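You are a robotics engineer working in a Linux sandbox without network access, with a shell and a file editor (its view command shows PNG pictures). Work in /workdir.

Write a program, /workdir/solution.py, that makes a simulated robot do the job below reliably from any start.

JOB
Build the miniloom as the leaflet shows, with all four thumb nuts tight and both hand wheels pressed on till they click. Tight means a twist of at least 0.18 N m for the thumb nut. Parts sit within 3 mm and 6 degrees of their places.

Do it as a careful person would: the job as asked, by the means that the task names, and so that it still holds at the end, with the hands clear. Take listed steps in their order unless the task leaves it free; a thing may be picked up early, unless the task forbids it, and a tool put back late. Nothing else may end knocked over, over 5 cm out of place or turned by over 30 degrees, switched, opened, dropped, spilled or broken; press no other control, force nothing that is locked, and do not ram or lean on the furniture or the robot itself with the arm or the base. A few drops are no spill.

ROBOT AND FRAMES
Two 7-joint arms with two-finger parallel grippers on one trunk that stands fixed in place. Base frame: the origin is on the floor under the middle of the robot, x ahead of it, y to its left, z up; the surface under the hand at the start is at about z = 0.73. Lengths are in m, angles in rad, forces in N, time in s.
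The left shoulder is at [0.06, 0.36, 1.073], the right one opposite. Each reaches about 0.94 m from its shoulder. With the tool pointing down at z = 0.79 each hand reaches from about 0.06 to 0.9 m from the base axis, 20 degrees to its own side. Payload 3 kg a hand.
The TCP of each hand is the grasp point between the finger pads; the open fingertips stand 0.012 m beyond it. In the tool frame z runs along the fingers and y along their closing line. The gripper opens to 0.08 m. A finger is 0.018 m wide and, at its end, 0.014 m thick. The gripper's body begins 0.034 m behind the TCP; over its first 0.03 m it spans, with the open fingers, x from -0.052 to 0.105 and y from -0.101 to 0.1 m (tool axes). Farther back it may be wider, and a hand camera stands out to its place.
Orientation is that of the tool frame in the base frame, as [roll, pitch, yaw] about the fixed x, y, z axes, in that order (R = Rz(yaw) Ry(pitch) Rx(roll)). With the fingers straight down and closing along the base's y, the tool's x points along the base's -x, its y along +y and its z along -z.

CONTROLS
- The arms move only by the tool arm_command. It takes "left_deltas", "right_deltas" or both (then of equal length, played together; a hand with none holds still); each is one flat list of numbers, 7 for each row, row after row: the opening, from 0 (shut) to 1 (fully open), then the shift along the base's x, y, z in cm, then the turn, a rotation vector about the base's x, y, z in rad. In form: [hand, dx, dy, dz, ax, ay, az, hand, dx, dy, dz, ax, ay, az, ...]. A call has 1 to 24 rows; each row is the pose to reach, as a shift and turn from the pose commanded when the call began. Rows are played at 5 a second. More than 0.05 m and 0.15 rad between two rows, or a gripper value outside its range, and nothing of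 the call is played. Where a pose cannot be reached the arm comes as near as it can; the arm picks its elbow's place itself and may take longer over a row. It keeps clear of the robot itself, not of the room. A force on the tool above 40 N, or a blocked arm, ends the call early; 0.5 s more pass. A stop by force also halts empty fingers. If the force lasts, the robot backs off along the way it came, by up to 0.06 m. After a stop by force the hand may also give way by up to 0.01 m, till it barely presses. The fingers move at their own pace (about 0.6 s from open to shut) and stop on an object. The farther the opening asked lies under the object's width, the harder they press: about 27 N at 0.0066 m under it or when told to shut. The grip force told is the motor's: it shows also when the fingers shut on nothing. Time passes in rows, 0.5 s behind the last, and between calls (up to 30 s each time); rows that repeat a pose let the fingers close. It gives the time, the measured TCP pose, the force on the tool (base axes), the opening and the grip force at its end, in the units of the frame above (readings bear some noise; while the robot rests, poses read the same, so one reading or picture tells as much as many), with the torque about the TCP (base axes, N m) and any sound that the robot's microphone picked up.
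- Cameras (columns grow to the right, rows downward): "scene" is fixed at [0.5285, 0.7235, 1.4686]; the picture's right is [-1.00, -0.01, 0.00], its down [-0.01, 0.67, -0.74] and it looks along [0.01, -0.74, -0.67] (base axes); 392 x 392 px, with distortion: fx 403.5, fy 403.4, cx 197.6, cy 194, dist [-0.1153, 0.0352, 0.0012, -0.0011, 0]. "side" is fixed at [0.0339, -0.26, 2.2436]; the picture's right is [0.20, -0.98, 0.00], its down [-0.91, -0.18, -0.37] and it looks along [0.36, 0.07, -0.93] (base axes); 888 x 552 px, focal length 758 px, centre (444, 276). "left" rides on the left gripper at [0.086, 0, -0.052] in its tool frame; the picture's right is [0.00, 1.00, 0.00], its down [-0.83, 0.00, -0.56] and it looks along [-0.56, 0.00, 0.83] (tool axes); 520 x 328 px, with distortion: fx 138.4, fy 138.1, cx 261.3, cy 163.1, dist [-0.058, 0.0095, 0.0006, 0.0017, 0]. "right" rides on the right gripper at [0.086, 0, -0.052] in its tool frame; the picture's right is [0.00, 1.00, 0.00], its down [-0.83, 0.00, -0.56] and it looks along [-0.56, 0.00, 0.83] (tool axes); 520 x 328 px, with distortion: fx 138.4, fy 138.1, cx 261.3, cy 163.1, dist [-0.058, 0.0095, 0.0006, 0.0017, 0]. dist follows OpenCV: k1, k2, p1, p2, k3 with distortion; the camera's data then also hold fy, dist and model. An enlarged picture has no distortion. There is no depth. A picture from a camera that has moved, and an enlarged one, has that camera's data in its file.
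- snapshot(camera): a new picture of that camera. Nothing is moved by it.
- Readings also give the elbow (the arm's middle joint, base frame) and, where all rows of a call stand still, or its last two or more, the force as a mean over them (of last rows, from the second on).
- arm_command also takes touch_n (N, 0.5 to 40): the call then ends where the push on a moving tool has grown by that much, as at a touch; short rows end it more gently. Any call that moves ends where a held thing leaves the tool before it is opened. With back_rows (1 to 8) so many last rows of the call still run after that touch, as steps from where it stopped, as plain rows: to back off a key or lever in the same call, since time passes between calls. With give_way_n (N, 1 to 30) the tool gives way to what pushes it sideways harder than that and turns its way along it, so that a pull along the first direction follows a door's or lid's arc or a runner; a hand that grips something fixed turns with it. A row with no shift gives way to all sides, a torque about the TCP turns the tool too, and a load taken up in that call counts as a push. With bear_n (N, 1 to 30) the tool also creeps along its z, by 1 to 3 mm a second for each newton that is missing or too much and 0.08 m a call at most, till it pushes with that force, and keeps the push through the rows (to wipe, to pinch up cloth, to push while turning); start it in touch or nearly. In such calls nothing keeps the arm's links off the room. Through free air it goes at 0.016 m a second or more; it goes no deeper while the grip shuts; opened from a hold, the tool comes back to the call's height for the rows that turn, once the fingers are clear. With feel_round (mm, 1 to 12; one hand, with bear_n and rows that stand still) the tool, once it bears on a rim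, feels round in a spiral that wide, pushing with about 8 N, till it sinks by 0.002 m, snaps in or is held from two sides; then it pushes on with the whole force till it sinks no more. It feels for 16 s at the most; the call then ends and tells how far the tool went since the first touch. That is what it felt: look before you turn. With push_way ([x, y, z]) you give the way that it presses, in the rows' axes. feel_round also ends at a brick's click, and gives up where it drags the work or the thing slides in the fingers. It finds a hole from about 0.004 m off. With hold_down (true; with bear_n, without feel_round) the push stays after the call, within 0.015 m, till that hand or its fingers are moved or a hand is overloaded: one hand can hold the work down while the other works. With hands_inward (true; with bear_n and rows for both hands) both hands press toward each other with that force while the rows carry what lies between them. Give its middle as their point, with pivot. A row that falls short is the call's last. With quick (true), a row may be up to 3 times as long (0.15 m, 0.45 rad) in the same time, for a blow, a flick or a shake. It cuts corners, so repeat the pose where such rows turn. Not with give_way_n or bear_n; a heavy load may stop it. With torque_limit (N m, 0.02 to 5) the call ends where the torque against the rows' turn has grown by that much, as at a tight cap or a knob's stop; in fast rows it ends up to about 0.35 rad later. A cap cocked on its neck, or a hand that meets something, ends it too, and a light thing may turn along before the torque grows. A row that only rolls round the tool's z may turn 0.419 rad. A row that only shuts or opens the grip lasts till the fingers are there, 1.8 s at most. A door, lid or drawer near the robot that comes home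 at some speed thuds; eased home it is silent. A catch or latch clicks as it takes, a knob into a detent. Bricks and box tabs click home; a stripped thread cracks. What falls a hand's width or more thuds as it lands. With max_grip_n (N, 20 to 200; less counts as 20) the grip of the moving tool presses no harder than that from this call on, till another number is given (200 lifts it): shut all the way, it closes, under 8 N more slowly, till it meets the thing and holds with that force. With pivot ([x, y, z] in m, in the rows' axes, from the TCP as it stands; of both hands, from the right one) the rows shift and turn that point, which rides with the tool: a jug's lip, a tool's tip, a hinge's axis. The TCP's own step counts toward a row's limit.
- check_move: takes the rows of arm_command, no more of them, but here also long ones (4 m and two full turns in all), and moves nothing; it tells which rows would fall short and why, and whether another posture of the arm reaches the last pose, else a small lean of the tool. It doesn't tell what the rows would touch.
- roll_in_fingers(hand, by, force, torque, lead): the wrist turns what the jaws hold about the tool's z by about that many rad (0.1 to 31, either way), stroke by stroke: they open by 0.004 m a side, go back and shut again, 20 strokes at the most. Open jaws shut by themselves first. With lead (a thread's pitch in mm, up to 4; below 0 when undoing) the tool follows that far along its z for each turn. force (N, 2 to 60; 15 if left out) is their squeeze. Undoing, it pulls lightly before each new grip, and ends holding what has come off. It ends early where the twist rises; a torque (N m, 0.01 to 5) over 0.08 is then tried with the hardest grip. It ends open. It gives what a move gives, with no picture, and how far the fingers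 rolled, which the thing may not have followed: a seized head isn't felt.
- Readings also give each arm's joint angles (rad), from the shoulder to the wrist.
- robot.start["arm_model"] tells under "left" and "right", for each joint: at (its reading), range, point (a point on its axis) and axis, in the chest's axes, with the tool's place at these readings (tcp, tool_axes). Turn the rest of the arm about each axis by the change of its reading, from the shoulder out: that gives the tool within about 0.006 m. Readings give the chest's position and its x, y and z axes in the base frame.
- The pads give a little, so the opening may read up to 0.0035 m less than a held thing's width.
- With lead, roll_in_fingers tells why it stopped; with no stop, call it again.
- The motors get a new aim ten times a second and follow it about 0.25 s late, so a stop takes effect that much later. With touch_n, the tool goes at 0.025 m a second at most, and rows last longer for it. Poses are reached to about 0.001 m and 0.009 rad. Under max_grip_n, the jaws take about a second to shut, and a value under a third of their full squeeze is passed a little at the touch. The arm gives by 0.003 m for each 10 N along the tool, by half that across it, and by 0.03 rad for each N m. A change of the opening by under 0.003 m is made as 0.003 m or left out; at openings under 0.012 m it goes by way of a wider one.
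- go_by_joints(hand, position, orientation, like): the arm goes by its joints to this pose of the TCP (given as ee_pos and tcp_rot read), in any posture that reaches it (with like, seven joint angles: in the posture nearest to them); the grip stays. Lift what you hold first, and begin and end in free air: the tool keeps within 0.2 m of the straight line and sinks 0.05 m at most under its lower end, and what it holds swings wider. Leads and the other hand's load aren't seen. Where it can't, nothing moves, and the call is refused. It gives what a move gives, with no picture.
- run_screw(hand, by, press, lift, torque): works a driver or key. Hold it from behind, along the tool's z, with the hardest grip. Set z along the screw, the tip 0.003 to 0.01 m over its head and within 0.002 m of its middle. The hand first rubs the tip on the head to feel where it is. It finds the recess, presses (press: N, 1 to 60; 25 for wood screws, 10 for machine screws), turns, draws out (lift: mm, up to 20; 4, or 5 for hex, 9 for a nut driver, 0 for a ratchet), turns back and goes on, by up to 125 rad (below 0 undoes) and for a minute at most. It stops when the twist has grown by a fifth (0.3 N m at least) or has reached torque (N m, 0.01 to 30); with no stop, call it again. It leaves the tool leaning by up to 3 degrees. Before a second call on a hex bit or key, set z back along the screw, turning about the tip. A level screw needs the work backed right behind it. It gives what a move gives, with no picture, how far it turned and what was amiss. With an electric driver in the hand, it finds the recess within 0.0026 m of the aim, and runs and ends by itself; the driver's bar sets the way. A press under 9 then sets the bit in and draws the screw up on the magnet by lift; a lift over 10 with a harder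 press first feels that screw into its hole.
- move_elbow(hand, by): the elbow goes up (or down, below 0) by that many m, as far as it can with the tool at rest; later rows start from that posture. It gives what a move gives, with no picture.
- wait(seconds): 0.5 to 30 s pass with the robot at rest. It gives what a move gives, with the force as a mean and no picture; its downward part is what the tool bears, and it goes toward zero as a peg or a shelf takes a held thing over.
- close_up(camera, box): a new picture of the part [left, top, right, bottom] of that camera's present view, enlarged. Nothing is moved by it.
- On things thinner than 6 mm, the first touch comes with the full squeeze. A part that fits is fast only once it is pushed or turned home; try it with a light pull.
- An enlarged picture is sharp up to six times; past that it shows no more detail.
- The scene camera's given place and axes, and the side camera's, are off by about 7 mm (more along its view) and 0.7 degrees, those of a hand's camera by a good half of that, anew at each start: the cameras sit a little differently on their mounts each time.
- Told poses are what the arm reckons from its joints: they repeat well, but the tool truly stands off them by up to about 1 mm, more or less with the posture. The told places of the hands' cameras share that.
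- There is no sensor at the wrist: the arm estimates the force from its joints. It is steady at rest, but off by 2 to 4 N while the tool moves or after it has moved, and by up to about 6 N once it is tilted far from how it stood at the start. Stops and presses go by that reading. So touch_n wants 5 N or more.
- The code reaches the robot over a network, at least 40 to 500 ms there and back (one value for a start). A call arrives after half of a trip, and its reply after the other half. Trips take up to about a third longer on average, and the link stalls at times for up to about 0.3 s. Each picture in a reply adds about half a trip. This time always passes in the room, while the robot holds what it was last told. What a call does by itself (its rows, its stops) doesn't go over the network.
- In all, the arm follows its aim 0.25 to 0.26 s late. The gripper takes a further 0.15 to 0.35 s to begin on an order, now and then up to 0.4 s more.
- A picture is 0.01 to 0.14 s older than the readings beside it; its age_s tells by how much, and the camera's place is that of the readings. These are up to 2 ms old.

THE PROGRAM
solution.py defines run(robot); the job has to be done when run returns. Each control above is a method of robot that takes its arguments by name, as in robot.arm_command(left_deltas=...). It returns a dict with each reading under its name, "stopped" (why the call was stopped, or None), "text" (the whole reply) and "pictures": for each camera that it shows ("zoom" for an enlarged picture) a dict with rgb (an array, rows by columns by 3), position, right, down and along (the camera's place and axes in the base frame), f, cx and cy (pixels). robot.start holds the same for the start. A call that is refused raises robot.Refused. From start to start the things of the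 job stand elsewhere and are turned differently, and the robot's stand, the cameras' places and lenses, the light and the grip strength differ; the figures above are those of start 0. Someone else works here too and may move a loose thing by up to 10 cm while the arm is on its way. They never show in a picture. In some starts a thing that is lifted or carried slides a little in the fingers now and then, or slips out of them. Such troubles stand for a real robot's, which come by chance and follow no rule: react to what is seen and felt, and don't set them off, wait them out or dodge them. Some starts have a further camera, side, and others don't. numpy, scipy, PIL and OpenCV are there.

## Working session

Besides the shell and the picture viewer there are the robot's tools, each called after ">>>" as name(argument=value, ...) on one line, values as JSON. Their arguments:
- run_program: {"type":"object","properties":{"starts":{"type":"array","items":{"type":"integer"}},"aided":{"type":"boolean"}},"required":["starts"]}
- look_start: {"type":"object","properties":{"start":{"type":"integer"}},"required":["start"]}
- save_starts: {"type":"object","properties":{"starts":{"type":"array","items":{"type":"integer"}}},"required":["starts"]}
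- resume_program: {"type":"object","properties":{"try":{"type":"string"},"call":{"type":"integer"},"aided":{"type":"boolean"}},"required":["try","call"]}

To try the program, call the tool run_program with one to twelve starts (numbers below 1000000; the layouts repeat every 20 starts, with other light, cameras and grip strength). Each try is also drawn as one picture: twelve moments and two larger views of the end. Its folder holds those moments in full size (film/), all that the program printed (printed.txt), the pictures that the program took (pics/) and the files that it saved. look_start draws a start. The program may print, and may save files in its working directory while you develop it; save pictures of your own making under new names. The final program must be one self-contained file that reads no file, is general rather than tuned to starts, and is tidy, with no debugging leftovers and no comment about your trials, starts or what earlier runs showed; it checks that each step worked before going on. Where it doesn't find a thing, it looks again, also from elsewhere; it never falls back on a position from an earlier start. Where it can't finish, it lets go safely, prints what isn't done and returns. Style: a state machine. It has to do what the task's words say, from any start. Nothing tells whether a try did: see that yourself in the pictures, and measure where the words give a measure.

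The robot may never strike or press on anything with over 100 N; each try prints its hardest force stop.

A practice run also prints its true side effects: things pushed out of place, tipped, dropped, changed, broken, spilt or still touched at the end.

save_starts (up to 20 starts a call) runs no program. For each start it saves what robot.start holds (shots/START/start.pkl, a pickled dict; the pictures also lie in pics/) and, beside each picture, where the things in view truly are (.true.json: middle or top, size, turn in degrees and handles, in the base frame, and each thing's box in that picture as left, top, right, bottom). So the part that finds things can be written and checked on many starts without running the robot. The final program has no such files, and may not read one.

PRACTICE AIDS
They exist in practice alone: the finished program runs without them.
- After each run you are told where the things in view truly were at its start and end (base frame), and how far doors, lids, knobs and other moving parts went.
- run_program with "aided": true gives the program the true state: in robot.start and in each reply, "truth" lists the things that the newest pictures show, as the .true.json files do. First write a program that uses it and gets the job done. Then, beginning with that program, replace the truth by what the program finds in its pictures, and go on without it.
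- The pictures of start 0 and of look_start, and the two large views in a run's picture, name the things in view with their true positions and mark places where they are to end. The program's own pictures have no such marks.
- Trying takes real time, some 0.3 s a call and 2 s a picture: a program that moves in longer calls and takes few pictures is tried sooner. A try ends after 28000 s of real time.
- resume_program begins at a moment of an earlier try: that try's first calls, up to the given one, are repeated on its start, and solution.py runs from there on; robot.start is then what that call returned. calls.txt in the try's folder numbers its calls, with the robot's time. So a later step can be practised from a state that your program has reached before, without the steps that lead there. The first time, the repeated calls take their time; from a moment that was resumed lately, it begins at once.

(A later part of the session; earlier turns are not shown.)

```bash
cd /workdir && cat src/f_plan.py
```

```text
# ---------------------------------------------------------------- choosing the next move

# For the long parts (mm): width, level of the fingertips, places along the part for the fingers, and
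# where along the tool's x the part's middle is best held, so that the camera looks down on its end.
LONG_GRIPS = {
    'frame': (16, 44, (20, 34, 48, 82), 20),
    'stretcher': (12, -17, (0, 20, 40, 55, 70, 85), -20),
    'beam': (26, -10, (10, 25, 40, 50, 60, 70), -10),
    'keeper': (16, -3.3, (15, 30, 45, 60, 75, 90, 105, 118), -30),
    'rail': (24, -4, (12, 28, 44, 60, 74, 86, 98), -12),
    'heddle': (8, -16, (5, 25, 45, 65), -25),
}
# Ways to pinch a part that has fallen over: closing direction, width, depth of the fingertips, and places (mm).
PINCHES = {
    'frame': [(Z, 66, 6.5, [(s * x, 0, 33) for s in BOTH for x in (20, 43)])],
    'stretcher': [(way, width, 4.5, [(s * x, 0, z) for s in BOTH for x in (30, 50, 70)])
                  for way, width, z in ((Z, 30, -15), (Y, 12, -8))],
    'keeper': [(Z, 10, 6, [(s * x, 0, 0) for s in BOTH for x in (30, 55, 80, 115)])],
    'rail': [(Z, 12, 6, [(s * x, 0, 0) for s in BOTH for x in (30, 52, 74)])],
    'nut': [(turn(Z * np.radians(yaw)) @ X, 26, 2.5, [(0, 0, 2)]) for yaw in range(0, 180, 15)],
    'wheel': [(Z, 42, 4, [(0, 0, 0)])],
    'block': [(way, width, 6, [(0, 0, z) for z in (8, 16)]) for way, width in ((X, 36), (Y, 16))],
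    'heddle': [(Z, 18, 2.7, [(s * 94, 0, -9) for s in BOTH])],
}
MEETING = np.array([0.45, 0, 1.08])
FINGER_ROOM, PALM_ROOM, AMPLE_ROOM = 1 * MM, 4 * MM, 6 * MM
EASY, FEASIBLE = 5.0, 99.0


class Grasp:
    """A way to hold a part: `tool` is the tool's pose in the part's frame. In a rough grasp the part may roll."""

    def __init__(self, rotation, tips, width, cost, up=Z, rough=False):
        self.tool = pose((np.array(tips) + 9 * abs(rotation[:, 0] @ up) * up) * MM, rotation) @ at(0, 0, -12)
        self.width, self.cost, self.rough = width, cost, rough


def tool_turned(yaw, pitch):
    return turn(Z * np.radians(yaw)) @ turn(Y * np.radians(pitch)) @ DOWN


@functools.lru_cache(maxsize=None)
def grasps(kind):
    """The ways to hold a kind of part, the best first."""
    found = []
    if kind in LONG_GRIPS:
        width, level, places, best = LONG_GRIPS[kind]
        for place, side, yaw, pitch in itertools.product(places, BOTH, (0, 180), (0, 12, -12, 25, -25, 40, -40)):
            middle = side * place * (1 if yaw == 0 else -1)
            cost = abs(middle - best) / 50 + max(place - 55, 0) / 30 + abs(pitch) / 20
            found.append(Grasp(tool_turned(yaw, pitch), (side * place, 0, level), width, cost))
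    elif kind == 'nut':
        for yaw, pitch in itertools.product(range(0, 360, 15), (0, 15, -15, 30, -30)):
            found.append(Grasp(tool_turned(yaw, pitch), (0, 0, -3.5), 26, abs(pitch) / 20))
    elif kind == 'block':
        for yaw, level, pitch in itertools.product(range(0, 360, 90), (26, 38), (0, 15, -15, 30, -30, 45, -45)):
            cost = abs(pitch) / 20 + (yaw % 180) / 180 + (level - 26) / 15
            found.append(Grasp(tool_turned(yaw, pitch), (0, 0, level), 36 if yaw % 180 else 16, cost))
    else:
        for roll, lean, yaw in itertools.product(range(-30, 31, 10), (30, 37, 44, 52, 60), (180, 0)):
            rotation = turn(X * np.radians(roll)) @ turn(Y * np.radians(lean)) @ tool_turned(yaw, 0)
            found.append(Grasp(rotation, (0, 0, 0), 42, abs(roll) / 30 + (lean - 30) / 30 + (yaw == 0) * 2))
            found[-1].tool[:3, 3] = np.array([9, 0, 3.5]) * MM
    return clear_of_hand(kind, found)


@functools.lru_cache(maxsize=None)
def pinches(kind):
    """The ways to take a part from the side or from below, in order to hand it over."""
    found = []
    for closing, width, depth, places in PINCHES.get(kind, ()):
        for place, side, lean, sense in itertools.product(places, range(4), (0, 18, -18, 36, -36), BOTH):
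            up = turn(closing * side * np.pi / 2) @ (Y if closing[2] else Z)
            along = turn(closing * np.radians(lean)) @ -up
            rotation = np.c_[np.cross(sense * closing, along), sense * closing, along]
            found.append(Grasp(rotation, place - depth * up, width, EASY + abs(lean) / 20 + abs(place[0]) / 50, up))
    return clear_of_hand(kind, found)


def headings(kind, frame):
    """Level frames with their x along a part as it lies; level jaws can close along their y."""
    axes = frame[:3, {'nut': [2], 'block': [2, 0, 1]}.get(kind, [0])].T
    return [pose(frame[:3, 3], turn(Z * np.arctan2(axis[1], axis[0]))) for axis in axes]


def rough_grasps(kind, frame, heading):
    """The ways to take a part with level jaws, however it lies."""
    found, floor = [], (TABLE_Z - frame[2, 3]) / MM + 1
    x, y, z = carry(inverse(heading) @ frame, SHAPES[kind].skin).T / MM
    for place in np.linspace(x.min() + 6, x.max() - 6, 17) if kind in LONG_GRIPS else [x.mean()]:
        across, up = y[np.abs(x - place) < 9], z[np.abs(x - place) < 9]
        contact = min(up[np.abs(across - side) < 0.5].max() for side in (across.min(), across.max()))
        for doubt, level in enumerate(np.unique(np.maximum([contact - 8, contact - 4, up.max() - 9], floor))):
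            held = across[up > level]
            for yaw, pitch in itertools.product((0, 180), range(-48, 49, 12)) if len(held) and np.ptp(held) < 70 else ():
                cost = 3 + doubt + abs(place - x.mean()) / 40 + abs(pitch) / 30
                tips = place, (held.min() + held.max()) / 2, level
                found.append(Grasp(tool_turned(yaw, pitch), tips, round(np.ptp(held)), cost, rough=True))
                found[-1].tool = inverse(frame) @ heading @ found[-1].tool
    return clear_of_hand(kind, found)


def clear_of_hand(kind, found):
    def clear(grasp):
        points = carry(inverse(grasp.tool), SHAPES[kind].skin)
        return PALM.distance(points).min() > 3 * MM and fingers(grasp.width + 5).distance(points).min() > 0

    return sorted(filter(clear, found), key=lambda grasp: grasp.cost)


@functools.lru_cache(maxsize=None)
def can_share(first, second):
    """Whether two hands can hold a part at once with these grasps, and each can draw back."""
    for back, (own, other) in itertools.product((0, 15, 35, 60), ((first, second), (second, first))):
        points = carry(at(0, 0, back) @ inverse(own.tool) @ other.tool, np.vstack([PALM.skin, fingers(other.width).skin]))
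        if PALM.distance(points).min() < PALM_ROOM or fingers(own.width + 12).distance(points).min() < 2 * MM:
            return False
    return True


def meeting(holds):
    """The part's pose in the air at which the hands best reach it with their grasps, or None."""
    left, right = holds['left'].tool, holds['right'].tool
    across = Rotation.align_vectors([Y], [unit(carry(left, -FLANGE * Z) - carry(right, -FLANGE * Z))])[0].as_matrix()
    rated = []
    for spin in np.radians(range(0, 360, 15)):
        frame = pose(MEETING, turn(Y * spin) @ across) @ pose(-(left[:3, 3] + right[:3, 3]) / 2)
        tools = {hand: frame @ grasp.tool for hand, grasp in holds.items()}
        margin = min(reach_margin(hand, tool @ at(0, 0, back)) for hand, tool in tools.items() for back in (0, -130))
        if margin > 0.01 and all(tool[2, 2] < 0.2 and tool[0, 2] > -0.4 for tool in tools.values()):
            rated.append((min(margin, 0.06) - 0.01 * sum(tool[2, 2] for tool in tools.values()), frame))
    return max(rated, key=lambda pair: pair[0], default=(0, None))[1]


def likenesses(kind):
    """The turns of a part that leave it as good as before."""
    if kind == 'wheel':
        return [pose(rotation=turn(X * np.radians(roll))) for roll in range(-30, 31, 10)]
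    return [at(0, 0, 0, yaw) for yaw in range(0, 360, {'beam': 360, 'nut': 45}.get(kind, 180))]


def way_out(kind, frame):
    """The direction in which a part leaves its seat or rest."""
    return frame[:3, 0] if kind == 'wheel' and abs(frame[2, 0]) < 0.2 and frame[2, 3] > TABLE_Z + 0.026 else Z


def way_in(tool):
    """The most nearly upward direction in which the fingers slide along what is between them."""
    return unit(Z - tool[2, 1] * tool[:3, 1])


class Site:
    """A place where a part lies or may go, among other bodies. It rates the grasps there."""

    def __init__(self, kind, frame, bodies, part=None, seat=None):
        self.kind, self.frame, self.bodies, self.part, self.seat = kind, frame, bodies, part, seat
        self.known = {}

    def crowd(self):
        skins = [body.skin for body in self.bodies]
        points, owners = np.vstack(skins), np.repeat(np.arange(len(skins)), [len(skin) for skin in skins])
        near = length(points - self.frame[:3, 3]) < 0.25 + 0.6 * (points[:, 2] - TABLE_Z)
        near &= points[:, 2] > self.frame[2, 3] - 0.04
        return points[near], owners[near]

    def gaps(self, grasp):
        """For each body: how much room to spare it leaves the hand on its way in."""
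        if grasp not in self.known:
            points, owners = self.crowd
            tool, gaps = self.frame @ grasp.tool, np.full(len(self.bodies), AMPLE_ROOM)
            out = 0.02 * way_out(self.kind, self.frame)
            for shift in (0 * out, out, out + 0.025 * way_in(tool)):
                x, y, z = local = tool[:3, :3].T @ (points - tool[:3, 3] - shift).T
                close = (np.abs(y) < 0.113) & (x > -0.073) & (x < 0.12) & (z < 0.02)
                for shape, room, chosen in ((PALM, PALM_ROOM, close & (z < -0.023)),
                                            (fingers(grasp.width + 5), FINGER_ROOM, close & (np.abs(x) < 0.017))):
                    if chosen.any():
                        np.minimum.at(gaps, owners[chosen], shape.distance(local[:, chosen].T) - room)
                if gaps.min() < 0:
                    break
            self.known[grasp] = gaps
        return self.known[grasp]

    def strain(self, hand, grasp):
        """What the grasp costs here apart from the neighbours; infinite where it can't be made."""
        tool = self.frame @ grasp.tool
        margin = reach_margin(hand, tool)
        tilted = self.seat is not None and (abs(tool[2, 1]) > 0.05 or self.kind == 'nut' and abs(tool[2, 0]) > 0.05)
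        bracing = self.seat is not None and self.kind == 'wheel' and hand == 'left'
        if margin < 0 or tilted or bracing or carry(tool, PALM.corners)[:, 2].min() < TABLE_Z + 2 * PALM_ROOM \
                or carry(tool, fingers(grasp.width + 5).corners)[:, 2].min() < TABLE_Z + 0.5 * MM:
            return np.inf
        return max(1 - margin / 0.03, 0) + 0.5 * length(tool[:3, 3] - SHOULDERS[hand])

    def cost(self, hand, grasp):
        strain = self.strain(hand, grasp)
        gap = self.gaps(grasp).min() if strain < np.inf else -1
        return strain + 1 - gap / AMPLE_ROOM if gap >= 0 else np.inf

    def takes(self, holds, limit):
        return any(grasp.cost + self.cost(hand, grasp) < limit for grasp in holds if grasp.cost < limit for hand in SIDES)

    def usable(self, limit):
        return self.takes(grasps(self.kind) + pinches(self.kind), limit)

    def opening(self, grasp):
        return (grasp.width + 5) * MM + max(self.gaps(grasp).min(), 0)


class Transfer:
    """One pick and place. With a `sequel`, the place is in the air, where the other hand takes over."""

    def __init__(self, hand, grasp, source, target, cost, sequel=None):
        self.hand, self.grasp, self.source, self.target, self.cost = hand, grasp, source, target, cost
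        self.part, self.kind, self.sequel = source.part, source.kind, sequel


class Planner:
    """Chooses the next transfer: a part to its seat, or something that must be moved first."""

    def __init__(self, bench):
        self.bench, self.barred = bench, []

    def bar(self, hand, tool):
        """Notes a tool pose that has not worked out."""
        self.barred.append((hand, tool))

    def is_barred(self, hand, tool):
        return any(hand == other and length(step_between(bad, tool) / ([0.008] * 3 + [0.1] * 3)) < 1
                   for other, bad in self.barred)

    def source(self, part, bodies=None):
        return Site(part.kind, part.frame, self.bench.bodies(part) if bodies is None else bodies, part)

    def sources(self, part):
        """A wheel that lies flat may be taken as if turned any way round."""
        rolls = range(0, 360, 20) if part.kind == 'wheel' and not part.upright else (0,)
        return [Site(part.kind, part.frame @ pose(rotation=turn(X * np.radians(roll))), self.bench.bodies(part), part)
                for roll in rolls]

    def seats(self, kind, seats=None):
        bench = self.bench
        bodies = bench.when_due(kind) + [part for part in bench.loose if part.kind != kind == bench.next_kind()]
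        return [Site(kind, bench.plate.frame @ seat @ twist, bodies, seat=seat @ twist)
                for seat in seats or bench.free_seats(kind) for twist in likenesses(kind)]

    def cheapest(self, sites, hand, grasp):
        rated = [(site.cost(hand, grasp), site) for site in sites if not self.is_barred(hand, site.frame @ grasp.tool)]
        return min(rated, key=lambda pair: pair[0], default=(np.inf, None))

    def best(self, sources, targets, limit, holds=None):
        """The cheapest transfer by one hand, under the limit, from any of the sources to any of the targets."""
        chosen = None
        for grasp, hand in itertools.product(holds or grasps(sources[0].kind), SIDES):
            cost, ends = grasp.cost, []
            for sites in (sources, targets):
                extra, site = self.cheapest(sites if cost < limit else (), hand, grasp)
                cost, ends = cost + extra, ends + [site]
            if cost < limit:
                chosen, limit = Transfer(hand, grasp, *ends, cost), cost
        return chosen

    def by_both_hands(self, sources, targets):
        """A transfer in which one hand takes the part as it lies and the other puts it in its place."""
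        def options(sites, holds):
            rated = [(*self.cheapest(sites, hand, grasp), hand, grasp) for grasp in holds for hand in SIDES]
            return [(cost + grasp.cost, site, hand, grasp) for cost, site, hand, grasp in rated if cost < np.inf]

        kind = sources[0].kind
        picks = options(sources, grasps(kind) + pinches(kind))
        pairs = itertools.product(picks, options(targets, grasps(kind)) if picks else ())
        for (cost, source, giver, first), (more, target, taker, second) in sorted(pairs, key=lambda pair: pair[0][0] + pair[1][0]):
            frame = meeting({giver: first, taker: second}) if giver != taker and can_share(first, second) else None
            if frame is not None and not self.is_barred(giver, frame @ first.tool):
                air = Site(kind, frame, [], source.part)
                return Transfer(giver, first, source, air, cost + more, Transfer(taker, second, air, target, more))
        return None

    def refuge(self, job):
        """A place to put down the part that the job has in hand, or None."""
        frames = [[job.source.frame]] if job.source.bodies else []
        frames += [[frame @ twist for twist in likenesses(kind)] for kind, frame in self.bench.rests
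                   if kind == job.kind and not overlaps(Body(kind, frame), self.bench.bodies(job.part))]
        for alike in frames + (self.spots(job.part) if job.kind != 'heddle' else []):
            cost, site = self.cheapest([Site(job.kind, frame, self.bench.bodies(job.part)) for frame in alike], job.hand, job.grasp)
            if cost < np.inf:
                return site
        return None

    def spots(self, part):
        """Free places for a part, the likeliest first; each is a list of poses that differ only in their turn."""
        bench = self.bench
        rest = next(frame for kind, frame in bench.rests if kind == 'heddle')
        if part.kind == 'heddle' and length((part.frame - rest)[1:3, 3]) < 5 * MM:
            along = part.frame[:3, 0] * np.sign(part.frame[0, 0]) * (1, 1, 0)
            slides = [rest[0, 3] + offset - part.centre[0] for offset in (0.035, -0.035, 0.08, -0.08)]
            return [[shifted(part.frame, along * slide)] for slide in slides if abs(slide) > 0.02]
        return [] if part.kind in ('frame', 'wheel', 'heddle') else self.free_ground(part, np.eye(4))

    def free_ground(self, part, lie):
        """Spots for a part that is turned by `lie`."""
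        bench = self.bench
        relief, rated, skin = Relief(bench.bodies(part)), [], carry(lie, part.shape.skin)
        grid = np.dstack(np.meshgrid(*map(np.arange, bench.low, bench.high - (0.2, 0), (0.01, 0.01)))).reshape(-1, 2)
        for floor, yaw in itertools.product((TABLE_Z, bench.plate.centre[2]), (0, 90)):
            points = grid[:, None] + carry(at(0, 0, 0, yaw), skin[::len(skin) // 120 + 1])[:, :2]
            room = np.minimum(relief.room(floor)[relief.cells(points)].min(1), 0.06)
            edge = np.minimum(points - bench.low, bench.high - points).min((1, 2))
            cost = length(grid - part.centre[:2]) + length(grid - bench.plate.centre[:2]) \
                - 10 * room - 5 * np.minimum(edge, 0.05) + 20 * (floor - TABLE_Z)
            rated += [(cost[i], np.r_[grid[i], floor - skin[:, 2].min()], yaw)
                      for i in np.flatnonzero((room > 0.014) & (edge > 0.015))]
        chosen = []
        for _, place, yaw in sorted(rated, key=lambda spot: spot[0]):
            if all(length(place - other) > 0.045 or yaw != turned for other, turned in chosen):
                chosen.append((place, yaw))
        return [[pose(place) @ at(0, 0, 0, yaw + half) @ lie for half in (0, 180)] for place, yaw in chosen]

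    def fish_out(self, part):
        """A transfer that takes a part anyhow and lays it down in the open, as flat as it can."""
        source, kind = self.source(part), part.kind
        for heading in headings(kind, part.frame):
            holds = [grasp for grasp in rough_grasps(kind, part.frame, heading) if source.takes([grasp], FEASIBLE)]
            lies = [pose(rotation=turn(Y * tilt)) @ inverse(heading) @ part.frame for tilt in np.arange(-1, 1, 0.02)]
            lie = min(lies, key=lambda tilted: part.shape.skin.mean(0) @ tilted[2, :3] - (part.shape.corners @ tilted[2, :3]).min())
            for frames in self.free_ground(part, lie)[:40] if holds else ():
                sites = [Site(kind, frame, source.bodies) for frame in frames]
                plain = rough_grasps(kind, frames[0], headings(kind, frames[0])[0])[:6]
                transfer = sites[0].takes(plain, FEASIBLE) and self.best([source], sites, FEASIBLE, holds)
                if transfer:
                    return transfer
        return None

    def set_aside(self, part, limit, suits=lambda body: True):
        """A transfer to a free place that suits, from which the part can later go to its seat.
        Failing that, one to a place from which the other hand can take it there."""
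        source, kind = self.source(part), part.kind
        if not source.usable(limit):
            return None
        present, seats = self.bench.bodies(part), self.seats(kind)
        later = self.bench.when_due(kind) + [other for other in self.bench.loose if other is not part
                                             and list(SEATS).index(other.kind) >= list(SEATS).index(kind)]
        good, relays = [], []
        for frames in self.spots(part):
            sites = [Site(kind, frame, present) for frame in frames]
            final = [site for site in sites if not self.bench.over_plate(site.frame[:3, 3])
                     and suits(Body(kind, site.frame)) and self.best([Site(kind, site.frame, later)], seats, EASY - 1)]
            transfer = self.best([source], final, limit)
            if transfer:
                return transfer
            good, relays = good + final, relays + [sites]
            if len(good) > 8 and not part.upright:
                return self.by_both_hands([source], good)
        for sites in relays if good else ():
            transfer = self.best([source], sites, limit)
            if transfer and self.best([transfer.target], good[:12], EASY - 1):
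                return transfer
        return None

    def make_room(self, sources, targets, limit, depth=1):
        """A transfer that takes a neighbour out of the way of a grasp at one of the sources."""
        def holds(site):
            rough = [] if site.part.upright else rough_grasps(site.kind, site.frame, headings(site.kind, site.frame)[0])
            return [(site, grasp, hand) for grasp in grasps(site.kind) + pinches(site.kind) + rough for hand in SIDES]

        groups = {}
        for source, grasp, hand in itertools.chain(*map(holds, sources)):
            cost = grasp.cost + source.strain(hand, grasp)
            if cost < limit - 1 and not self.is_barred(hand, source.frame @ grasp.tool):
                blockers = tuple(body for body, gap in zip(source.bodies, source.gaps(grasp)) if gap < 0)
                if blockers and all(body in self.bench.loose for body in blockers) and (
                        not targets or any(cost + target.cost(hand, grasp) < limit - 1 for target in targets)):
                    groups.setdefault((source, blockers), []).append(grasp)
        ordered = sorted(groups, key=lambda key: len(key[1]))[:5]
        for source, blockers in ordered:
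            def suits(body):
                site = Site(source.kind, source.frame, [body])
                return any(site.gaps(grasp)[0] >= AMPLE_ROOM / 2 for grasp in groups[source, blockers])

            for blocker in blockers:
                transfer = self.set_aside(blocker, limit, suits)
                if transfer:
                    return transfer
        for blocker in dict.fromkeys(body for _, blockers in ordered for body in blockers) if depth else ():
            transfer = self.make_room([self.source(blocker)], (), limit, depth - 1)
            if transfer:
                return transfer
        return None

    def shut_in(self):
        """The loose parts that lie on the plate, or that the growing loom would put out of the hands' reach."""
        bench = self.bench
        return [part for part in bench.loose if part.kind not in ('frame', 'wheel', 'heddle', bench.next_kind())
                and (bench.over_plate(part.centre) or not self.source(part, bench.when_due(part.kind)).usable(EASY - 1))]

    def opening_move(self, sources, shut_in):
        """The frame and seat that leave the most of those parts in reach for the moment."""
        choices = []
        for source, seat in itertools.product(sources, self.bench.free_seats('frame')):
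            transfer = self.best([source], self.seats('frame', [seat]), FEASIBLE)
            if transfer:
                after = [Body('frame', transfer.target.frame)]
                freed = sum(self.source(part, self.bench.bodies(part, source.part) + after).usable(EASY)
                            for part in shut_in)
                choices.append((transfer.cost - 10 * freed, transfer))
        return min(choices, key=lambda choice: choice[0], default=(0, None))[1]

    def proposals(self, kind):
        """Transfers, or None where there is no such transfer, the most wanted first. Fallen parts go first."""
        due, seats = [part for part in self.bench.loose if part.kind == kind], self.seats(kind)
        for part in due:
            if not part.upright or self.bench.over_plate(part.centre):
                yield self.best(self.sources(part), seats, FEASIBLE)
                yield self.by_both_hands(self.sources(part), seats)
                yield None if part.upright else self.fish_out(part)
        sources, shut_in = [source for part in due for source in self.sources(part)], self.shut_in()
        for part in shut_in:
            yield self.set_aside(part, FEASIBLE if self.bench.fitted or not part.upright else EASY)
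            yield None if part.upright or self.source(part).usable(FEASIBLE) else self.fish_out(part)
        if kind == 'frame' and shut_in:
            yield self.opening_move(sources, shut_in)
        for limit in (EASY, FEASIBLE):
            yield self.best(sources, seats, limit)
            for part in due:
                yield self.set_aside(part, limit)
            yield self.make_room(sources, seats, limit)
            yield self.by_both_hands(sources, seats) if limit == FEASIBLE else None
            yield self.make_room(sources, (), limit)
        yield from (self.fish_out(part) for part in due if kind not in ('frame', 'heddle'))

    def next_transfer(self, kind):
        return next(filter(None, self.proposals(kind)), None)
```

```bash
cd /workdir && cat src/b_kit.py src/d_arm.py src/e_bench.py
```

```text
# ---------------------------------------------------------------- the kit (sizes in mm)
# A part's own x runs along it and its own z points up as it is fitted.
# The loom's frame has its origin in the middle of the base plate's top.

TABLE_Z = 0.73
PLATE = 20
BOTH = (1, -1)


def at(x, y, z, degrees=0):
    return pose(np.array([x, y, z]) * MM, turn(Z * np.radians(degrees)))


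def side_frame_shape():
    solids = [box(6.5, 8, (0, 24))]
    for s in BOTH:
        solids += [box((s * 6.5, s * 59.5), 8, (0, 66)), box((s * 59.5, s * 70.5), 8, (0, 40.7)),
                   box((s * 70.5, s * 125), 8, (0, 66)), box((s * 55, s * 85), 5, (-13, 0)),
                   rod(2, 3, 66, 101, (s * 108, 0), 12)]
    return Shape(solids)


SHAPES = {
    'base': Shape([box(130, 110, (-PLATE, 0))],
                  [box((s * 54.7, s * 85.3), (t * 84.7, t * 95.3), (-15, 0)) for s in BOTH for t in BOTH]),
    'frame': side_frame_shape(),
    'stretcher': Shape([box(98, 6, (-16, 0)), box(81.5, 3.2, (-30, -16))]),
    'beam': Shape([rod(0, 14.07, -79.7, 79.7, facets=8, smooth=False), rod(0, 5, -100, 99, facets=12),
                   rod(0, 3.2, 99, 111, facets=12)]),
    'keeper': Shape([box(125, 8, 5)], [rod(2, 3.6, -5, 5, (s * 108, 0), 16) for s in BOTH] + [box(10.4, 4.4, 5)]),
    'rail': Shape([box(105, 12, 6)], [rod(2, 3.8, -6, 6, (s * 90, 0), 16) for s in BOTH]),
    'nut': Shape([rod(2, 12.7, -2, 6), rod(2, 7, -6, -2, facets=16)], [rod(2, 3.3, -6, 6, facets=16)]),
    'wheel': Shape([rod(0, 21, -7, 7, facets=32), rod(0, 12.4, 7, 13)]),
    'block': Shape([box((s * 4.6, s * 18), 8, (0, 52)) for s in BOTH] + [box(4.6, 8, (0, 38)), box(10, 4, (-9, 0))]),
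    'heddle': Shape([box(102, 4, (-18, 0)), box(79, 1, (-70, -18)), box(81, 4, (-82, -70))]),
    'frame rest': Shape([box(99.5, 15.3, (0, 17))], [box((s * 54.7, s * 85.3), 5.3, (2, 17)) for s in BOTH]),
    'block rest': Shape([box(18, 12.3, (0, 13))], [box(10.5, 4.5, (2, 13))]),
    'wheel rest': Shape([box(15, 10, (0, 42))]),
    'stretcher rest': Shape([box(30, (s * 3.6, s * 15), (0, 14)) for s in BOTH]),
    'heddle rest': Shape([box(40, (s * 4.4, s * 12.4), (0, 16)) for s in BOTH]),
    'leaflet': Shape([Prism([(0, 0), (274, 115), (274, 120), (0, 120)], 1, -212, 212)], spacing=7),
    'tray': Shape([box(155, (0, 300), (0, 33))], spacing=6),
    'table': Shape([box((-222, 425), (-752, 462), (-10, 0))], spacing=100),
    'wall': Shape([box(500, 10, (0, 600))], spacing=10),
}

# The kit's rests, and the parts that may stand in them, round the base plate.
RESTS = [('stretcher rest', at(25, 403, -PLATE)), ('heddle rest', at(25, -403, -PLATE))]
RESTS += [('frame rest', at(25, s * 180, -PLATE)) for s in BOTH]
RESTS += [('block rest', at(-155, s * 184.7, -PLATE)) for s in BOTH]
RESTS += [('wheel rest', at(-155, y, -PLATE)) for y in (395, -375)]
SURROUNDINGS = [('tray', at(-15, 512, -PLATE)), ('leaflet', at(195, 725, -PLATE)), ('wall', at(0, -830, -PLATE))]
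RESTING = [('heddle', at(25, -403, 64)), ('stretcher', at(25, 403, 12))]
RESTING += [('frame', at(25, s * 180, -3.5)) for s in BOTH]
RESTING += [('wheel', at(-155, y, 11, -90)) for y in (378, -392)]

# The leaflet's steps, in order: the kind of part and its seats in the loom.
SEATS = {
    'frame': [at(0, s * 90, 0) for s in BOTH],
    'stretcher': [at(0, 0, 40, 90)],
    'beam': [at(s * 65, 0, 45.7, -90) for s in BOTH],
    'keeper': [at(0, s * 90, 71) for s in BOTH],
    'rail': [at(s * 108, 0, 82, 90) for s in BOTH],
    'nut': [at(s * 108, t * 90, 94) for s in BOTH for t in BOTH],
    'wheel': [at(s * 65, -107, 45.7, -90) for s in BOTH],
    'block': [at(0, s * 90, 76) for s in BOTH],
    'heddle': [at(0, 0, 132, 90)],
}

# How far short of its seat a part first meets the loom, and where it meets it again.
ENTRIES = {'frame': (13,), 'stretcher': (56,), 'beam': (34,), 'keeper': (35,), 'rail': (25,), 'nut': (13,),
           'wheel': (13,), 'block': (9,), 'heddle': (78, 14)}

# Colours as tints() gives them (red over green, green over blue, brightness), and their spreads.
COLOURS = {
    'table': ((0.00, 0.00, -0.01), (0.03, 0.05, 0.30)),
    'rest': ((0.30, 0.03, -0.10), (0.07, 0.12, 0.38)),
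    'base': ((0.54, 0.09, -0.18), (0.07, 0.12, 0.30)),
    'frame': ((0.43, 0.27, 0.20), (0.08, 0.12, 0.30)),
    'stretcher': ((0.66, 0.16, 0.06), (0.10, 0.12, 0.35)),
    'beam': ((0.42, 0.23, 0.28), (0.07, 0.12, 0.30)),
    'keeper': ((0.70, 0.19, -0.03), (0.09, 0.12, 0.30)),
    'rail': ((0.26, 0.01, 0.35), (0.07, 0.12, 0.30)),
    'nut': ((0.39, 0.69, 0.05), (0.11, 0.32, 0.30)),
    'wheel': ((-0.37, -0.15, -0.48), (0.15, 0.12, 0.34)),
    'block': ((0.44, 0.14, -0.48), (0.14, 0.12, 0.30)),
    'heddle': ((0.25, -0.04, 0.22), (0.07, 0.12, 0.30)),
    'glare': ((0.20, -0.22, 0.50), (0.07, 0.12, 0.20)),
    'other': ((0.25, -0.10, -0.30), (0.20, 0.30, 0.70)),
}

# ---------------------------------------------------------------- the hand (tool frame, mm)

DOWN = np.diag([-1.0, 1.0, -1.0])
FULL_OPENING = 0.08
PALM = Shape([Prism([(-34, -20), (-34, 20), (-95, 32), (-125, 32), (-125, -32), (-95, -32)], 1, -102, 102),
              box((-53, -20), 18, (-90, -47)),
              Prism([(-49, 91), (-75, 109), (-125, 25), (-90, 25), (-60, 70)], 1, -17, 17),
              rod(2, 62, -270, -125, facets=8)], spacing=7)
PALM_BODY = Shape(PALM.solids[:1], spacing=20)


@functools.lru_cache(maxsize=None)
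def fingers(opening):
    """Both fingers at an opening in whole mm."""
    inner = opening / 2
    outline = [(inner, 12), (inner, -34), (inner + 27, -34), (inner + 27, -24), (inner + 14, 12)]
    return Shape([Prism([(s * y, z) for y, z in outline[::s]], 0, -9.5, 9.5) for s in BOTH], spacing=6)


# ---------------------------------------------------------------- the arms

SHOULDERS = {'left': np.array([0.06, 0.36, 1.073]), 'right': np.array([0.06, -0.36, 1.073])}
SIDES = {'left': 1, 'right': -1}
PARKED = {'left': pose((0.32, 0.70, 1.12), DOWN), 'right': pose((0.42, -0.56, 1.14), DOWN)}
WRIST_MIDDLE, WRIST_SWING = -0.785, 2.7
FLANGE = 0.207


def reach_margin(hand, tool):
    """How far (m) a tool pose lies inside the arm's reach; the wrist's roll counts 0.1 m a radian."""
    out = (tool[:3, 3] - FLANGE * tool[:3, 2] - SHOULDERS[hand]) @ tool[:3, :3]
    span = np.hypot(out[2], np.hypot(out[0], out[1]) - 0.088)
    roll = wrap(SIDES[hand] * np.arctan2(-out[1], -out[0]) - WRIST_MIDDLE)
    return min(0.71 - span, 0.5 * (span - 0.215), 0.1 * (WRIST_SWING - abs(roll)))


def lean_and_yaw(hand, tool):
    """Splits a tool pose into a lean and a yaw, the yaw counted the way the wrist can go."""
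    along = tool[:3, 2]
    lean = unit(np.cross(-Z, along)) * np.arccos(np.clip(-along[2], -1, 1))
    level = turn(-lean) @ tool[:3, :3] @ DOWN
    out = tool[:3, 3] - FLANGE * along - SHOULDERS[hand]
    middle = np.arctan2(out[1], out[0]) + SIDES[hand] * WRIST_MIDDLE
    return lean, middle + wrap(np.arctan2(level[1, 0], level[0, 0]) - middle)


def between(hand, first, second, stride, swing=0.13):
    """Poses from the first (left out) to the second in even steps."""
    (lean0, yaw0), (lean1, yaw1) = lean_and_yaw(hand, first), lean_and_yaw(hand, second)
    if abs(wrap(yaw1 - yaw0)) < 0.1 and length(second[:2, 3] - first[:2, 3]) < 0.05:
        yaw1 = yaw0 + wrap(yaw1 - yaw0)
    shift = second[:3, 3] - first[:3, 3]
    count = int(np.ceil(max(length(shift) / stride, np.hypot(length(lean1 - lean0), yaw1 - yaw0) / swing, 1e-3)))
    return [pose(first[:3, 3] + share * shift,
                 turn(lean0 + share * (lean1 - lean0)) @ turn(Z * (yaw0 + share * (yaw1 - yaw0))) @ DOWN)
            for share in np.arange(1, count + 1) / count]


def through(hand, corners, stride, swing=0.13, dwell=0):
    """Even steps through the corners (the first left out), repeating each corner `dwell` times."""
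    return [step for first, second in zip(corners, corners[1:])
            for step in between(hand, first, second, stride, swing) + [second] * dwell]


class Arm:
    """One arm with its gripper and camera. Moves count from the measured pose, which evens out sag."""

    def __init__(self, robot, hand):
        self.robot, self.hand = robot, hand
        self.opening, self.mount, self.sounds = FULL_OPENING, np.eye(4), ''
        self.read(robot.start)
        self.lens = View(robot.start['pictures'][hand])
        self.lens_tool = self.pose

    def read(self, reply):
        """Takes in a reply and returns why its call was stopped, or None."""
        self.sounds += ' '.join(line for line in reply['text'].splitlines() if line.startswith('heard'))
        self.joints = np.array(reply[self.hand + '_joint angles'])
        self.roll = SIDES[self.hand] * (WRIST_MIDDLE - self.joints[6])
        self.pose = pose(reply[self.hand + '_ee_pos'],
                         Rotation.from_euler('xyz', reply[self.hand + '_tcp_rot']).as_matrix())
        self.width = reply[self.hand + '_grip_width']
        self.force, self.torque = (np.array(reply[self.hand + name]) for name in ('_force', '_wrist_torque'))
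        return reply.get('stopped')

    def rows(self, origin, poses):
        rows, last = [], np.zeros(3)
        for step in (step_between(origin, target) for target in poses):
            last = min((step[3:] + whole * 2 * np.pi * unit(step[3:]) for whole in (0, -1, 1)),
                       key=lambda rotation: length(rotation - last))
            rows += [self.opening / FULL_OPENING, *(100 * step[:3]), *last]
        return {self.hand + '_deltas': [float(value) for value in rows]}

    def play(self, poses, **options):
        """Runs through the poses and returns why it stopped short, or None."""
        origin = self.pose
        for first in range(0, len(poses), 22):
            batch = poses[first:first + 22]
            stopped = self.read(self.robot.arm_command(**self.rows(origin, batch), **options))
            origin = batch[-1]
            if stopped:
                return stopped
            if length(step_between(origin, self.pose) * (1, 1, 1, 0.2, 0.2, 0.2)) > 0.025:
                return 'the arm fell short'
        return None

    def move(self, *corners, stride=0.04, **options):
        return self.play(through(self.hand, [self.pose, *corners], stride, dwell=1), **options)

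    def twist(self, angle, sink=0.0, swing=0.41, **options):
        """Lowers the upright tool by `sink`, then turns it clockwise as seen from above."""
        steps = np.linspace(0, -angle, int(abs(angle) / swing) + 2)
        return self.play([nudged(self.pose, np.r_[-sink * Z, step * Z]) for step in steps], **options)

    def raise_elbow(self):
        """Brings the elbow back up if it has swung out to the side."""
        if abs(np.sin(self.joints[1]) * np.sin(self.joints[2])) > 0.35:
            with contextlib.suppress(self.robot.Refused):
                self.read(self.robot.move_elbow(hand=self.hand, by=0.4))

    def straighten(self):
        """In free air: untwists the shoulder and the upper arm."""
        self.raise_elbow()
        if abs(self.joints[2]) > 0.4:
            out, like = carry(self.pose, -FLANGE * Z) - SHOULDERS[self.hand], self.joints.copy()
            like[[0, 1, 2, 4]] = -SIDES[self.hand] * np.arctan2(out[1], out[0]), like[1] * np.cos(like[2]), 0, 0
            with contextlib.suppress(self.robot.Refused):
                self.read(self.robot.go_by_joints(
                    hand=self.hand, position=self.pose[:3, 3].tolist(), like=like.tolist(),
                    orientation=Rotation.from_matrix(self.pose[:3, :3]).as_euler('xyz').tolist()))

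    def can_follow(self, corners):
        steps = through(self.hand, [self.pose, *corners], 1.0, 1.2)
        try:
            return 'fall short' not in self.robot.check_move(**self.rows(self.pose, steps[:24]))['text']
        except self.robot.Refused:
            return False

    def grip(self, opening):
        self.opening = min(opening, FULL_OPENING)
        self.play([self.pose] * 4)

    def holds(self, width, or_less=False):
        """Whether the shut fingers stand as far apart as on a thing that many mm wide."""
        return (3 if or_less else width - 4.5) < self.width / MM < width + 2.5 + 3 * or_less

    def window(self, points):
        """The part of the camera's picture that shows the points."""
        pixels = self.lens.project(carry(self.lens_tool @ inverse(self.pose), points))[0]
        size = np.array(self.lens.rgb.shape[1::-1])
        low = np.clip(pixels.min(0) - 12, 0, size - 70)
        return np.r_[low, np.clip(pixels.max(0) + 12, low + 70, size)]

    def look(self, window):
        picture = self.robot.close_up(camera=self.hand, box=[int(value) for value in window])['pictures']['zoom']
        return View(picture, self.mount, [(fingers(round(self.width / MM)), self.pose), (PALM_BODY, self.pose)])


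# ---------------------------------------------------------------- what stands where

class Body:
    """A thing of a known kind at a known pose. It unpacks as (shape, frame)."""

    def __init__(self, kind, frame, seat=None):
        self.kind, self.shape, self.frame, self.seat = kind, SHAPES[kind], frame, seat

    def __iter__(self):
        return iter((self.shape, self.frame))

    @property
    def centre(self):
        return self.frame[:3, 3]

    @property
    def upright(self):
        return self.frame[2, 2] > 0.998

    @property
    def corners(self):
        return carry(self.frame, self.shape.corners)

    @property
    def skin(self):
        return carry(self.frame, self.shape.skin)


def overlaps(body, others):
    points = body.skin[::3]
    return any(length(other.centre - body.centre) < 0.45
               and other.shape.holds(carry(inverse(other.frame), points), 3.5 * MM).any() for other in others)


class Bench:
    """All that is known of the table: the plate, what stays put, and the loose and the fitted parts."""

    def __init__(self, plate):
        self.plate = Body('base', plate)
        self.origin = pose(plate[:3, 3])
        self.fixed = [Body(kind, self.origin @ place) for kind, place in RESTS + SURROUNDINGS]
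        self.rests = [(kind, self.origin @ place) for kind, place in RESTING]
        self.loose, self.fitted = [], []
        self.table = Body('table', self.origin @ at(0, 0, -PLATE))
        self.low, self.high = self.table.corners.min(0)[:2], self.table.corners.max(0)[:2]

    def bodies(self, *without):
        return [body for body in [self.plate] + self.fixed + self.fitted + self.loose if body not in without]

    def move_plate(self, frame):
        self.plate.frame = frame
        for part in self.fitted:
            part.frame = frame @ part.seat

    def free_seats(self, kind):
        taken = [part.seat[:3, 3] for part in self.fitted if part.kind == kind]
        return [seat for seat in SEATS[kind] if all(length(seat[:3, 3] - place) > 0.03 for place in taken)]

    def next_kind(self):
        return next((kind for kind in SEATS if self.free_seats(kind)), None)

    def unfound(self, kind):
        return len(self.free_seats(kind)) - sum(part.kind == kind for part in self.loose)

    def when_due(self, kind):
        """The bodies that can't be moved aside when it is this kind's turn."""
        earlier = itertools.takewhile(lambda other: other != kind, SEATS)
        return [self.plate] + self.fixed + self.fitted + [
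            Body(other, self.plate.frame @ seat) for other in earlier for seat in self.free_seats(other)]

    def over_plate(self, point):
        return (np.abs(carry(inverse(self.plate.frame), point)[:2]) < (0.13, 0.11)).all()


class Relief:
    """A height map of some bodies, for finding free ground and the height to travel at."""

    CELL = 5 * MM
    CORNER, SIZE = np.array([-0.1, -1.2]), (300, 480)

    def __init__(self, bodies):
        points = np.vstack([body.skin for body in bodies])
        heights = np.full(self.SIZE, TABLE_Z)
        np.maximum.at(heights, self.cells(points), points[:, 2])
        self.heights = ndimage.grey_closing(heights, 4)
        self.padded = np.maximum(ndimage.maximum_filter(heights, 9), TABLE_Z + 0.045)

    def cells(self, points):
        cells = np.clip(np.round((points[..., :2] - self.CORNER) / self.CELL), 0, np.subtract(self.SIZE, 1))
        return cells[..., 0].astype(int), cells[..., 1].astype(int)

    def room(self, floor):
        """For each cell: how far the ground round it is level at that height."""
        return ndimage.distance_transform_edt(np.abs(self.heights - floor) < 2.5 * MM) * self.CELL

    def route(self, hand, start, goal, load=()):
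        """The corners of a way up, across and down that clears everything, or None.
        `load` holds the points of what the hand carries, in the tool's frame."""
        points = np.vstack([PALM.skin, fingers(30).skin, fingers(80).skin, *load])
        routes = []
        for pulls in itertools.product((0, 0.5, 1), repeat=2):
            turns = [shifted(end, X * pull * (np.clip(end[0, 3], 0.45, 0.5) - end[0, 3]))
                     for end, pull in zip((start, goal), pulls)]
            flat = [start] + [corner for corner, pull in zip(turns, pulls) if pull] + [goal]
            height = max(self.height_for(step, points) for step in [start] + through(hand, flat, 0.025))
            corners = [shifted(corner, Z * max(height - corner[2, 3], 0)) for corner in flat]
            least = min(reach_margin(hand, start), reach_margin(hand, goal), 0) - 0.003
            if all(reach_margin(hand, step) > least for step in through(hand, corners, 0.025)[1:]):
                routes.append((height + 0.01 * sum(pulls), corners + [goal]))
                if height < TABLE_Z + 0.25:
                    break
        return min(routes, key=lambda route: route[0])[1] if routes else None

    def height_for(self, tool, points):
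        points = carry(tool, points)
        return tool[2, 3] + (self.padded[self.cells(points)] - points[:, 2]).max() + 0.025
```

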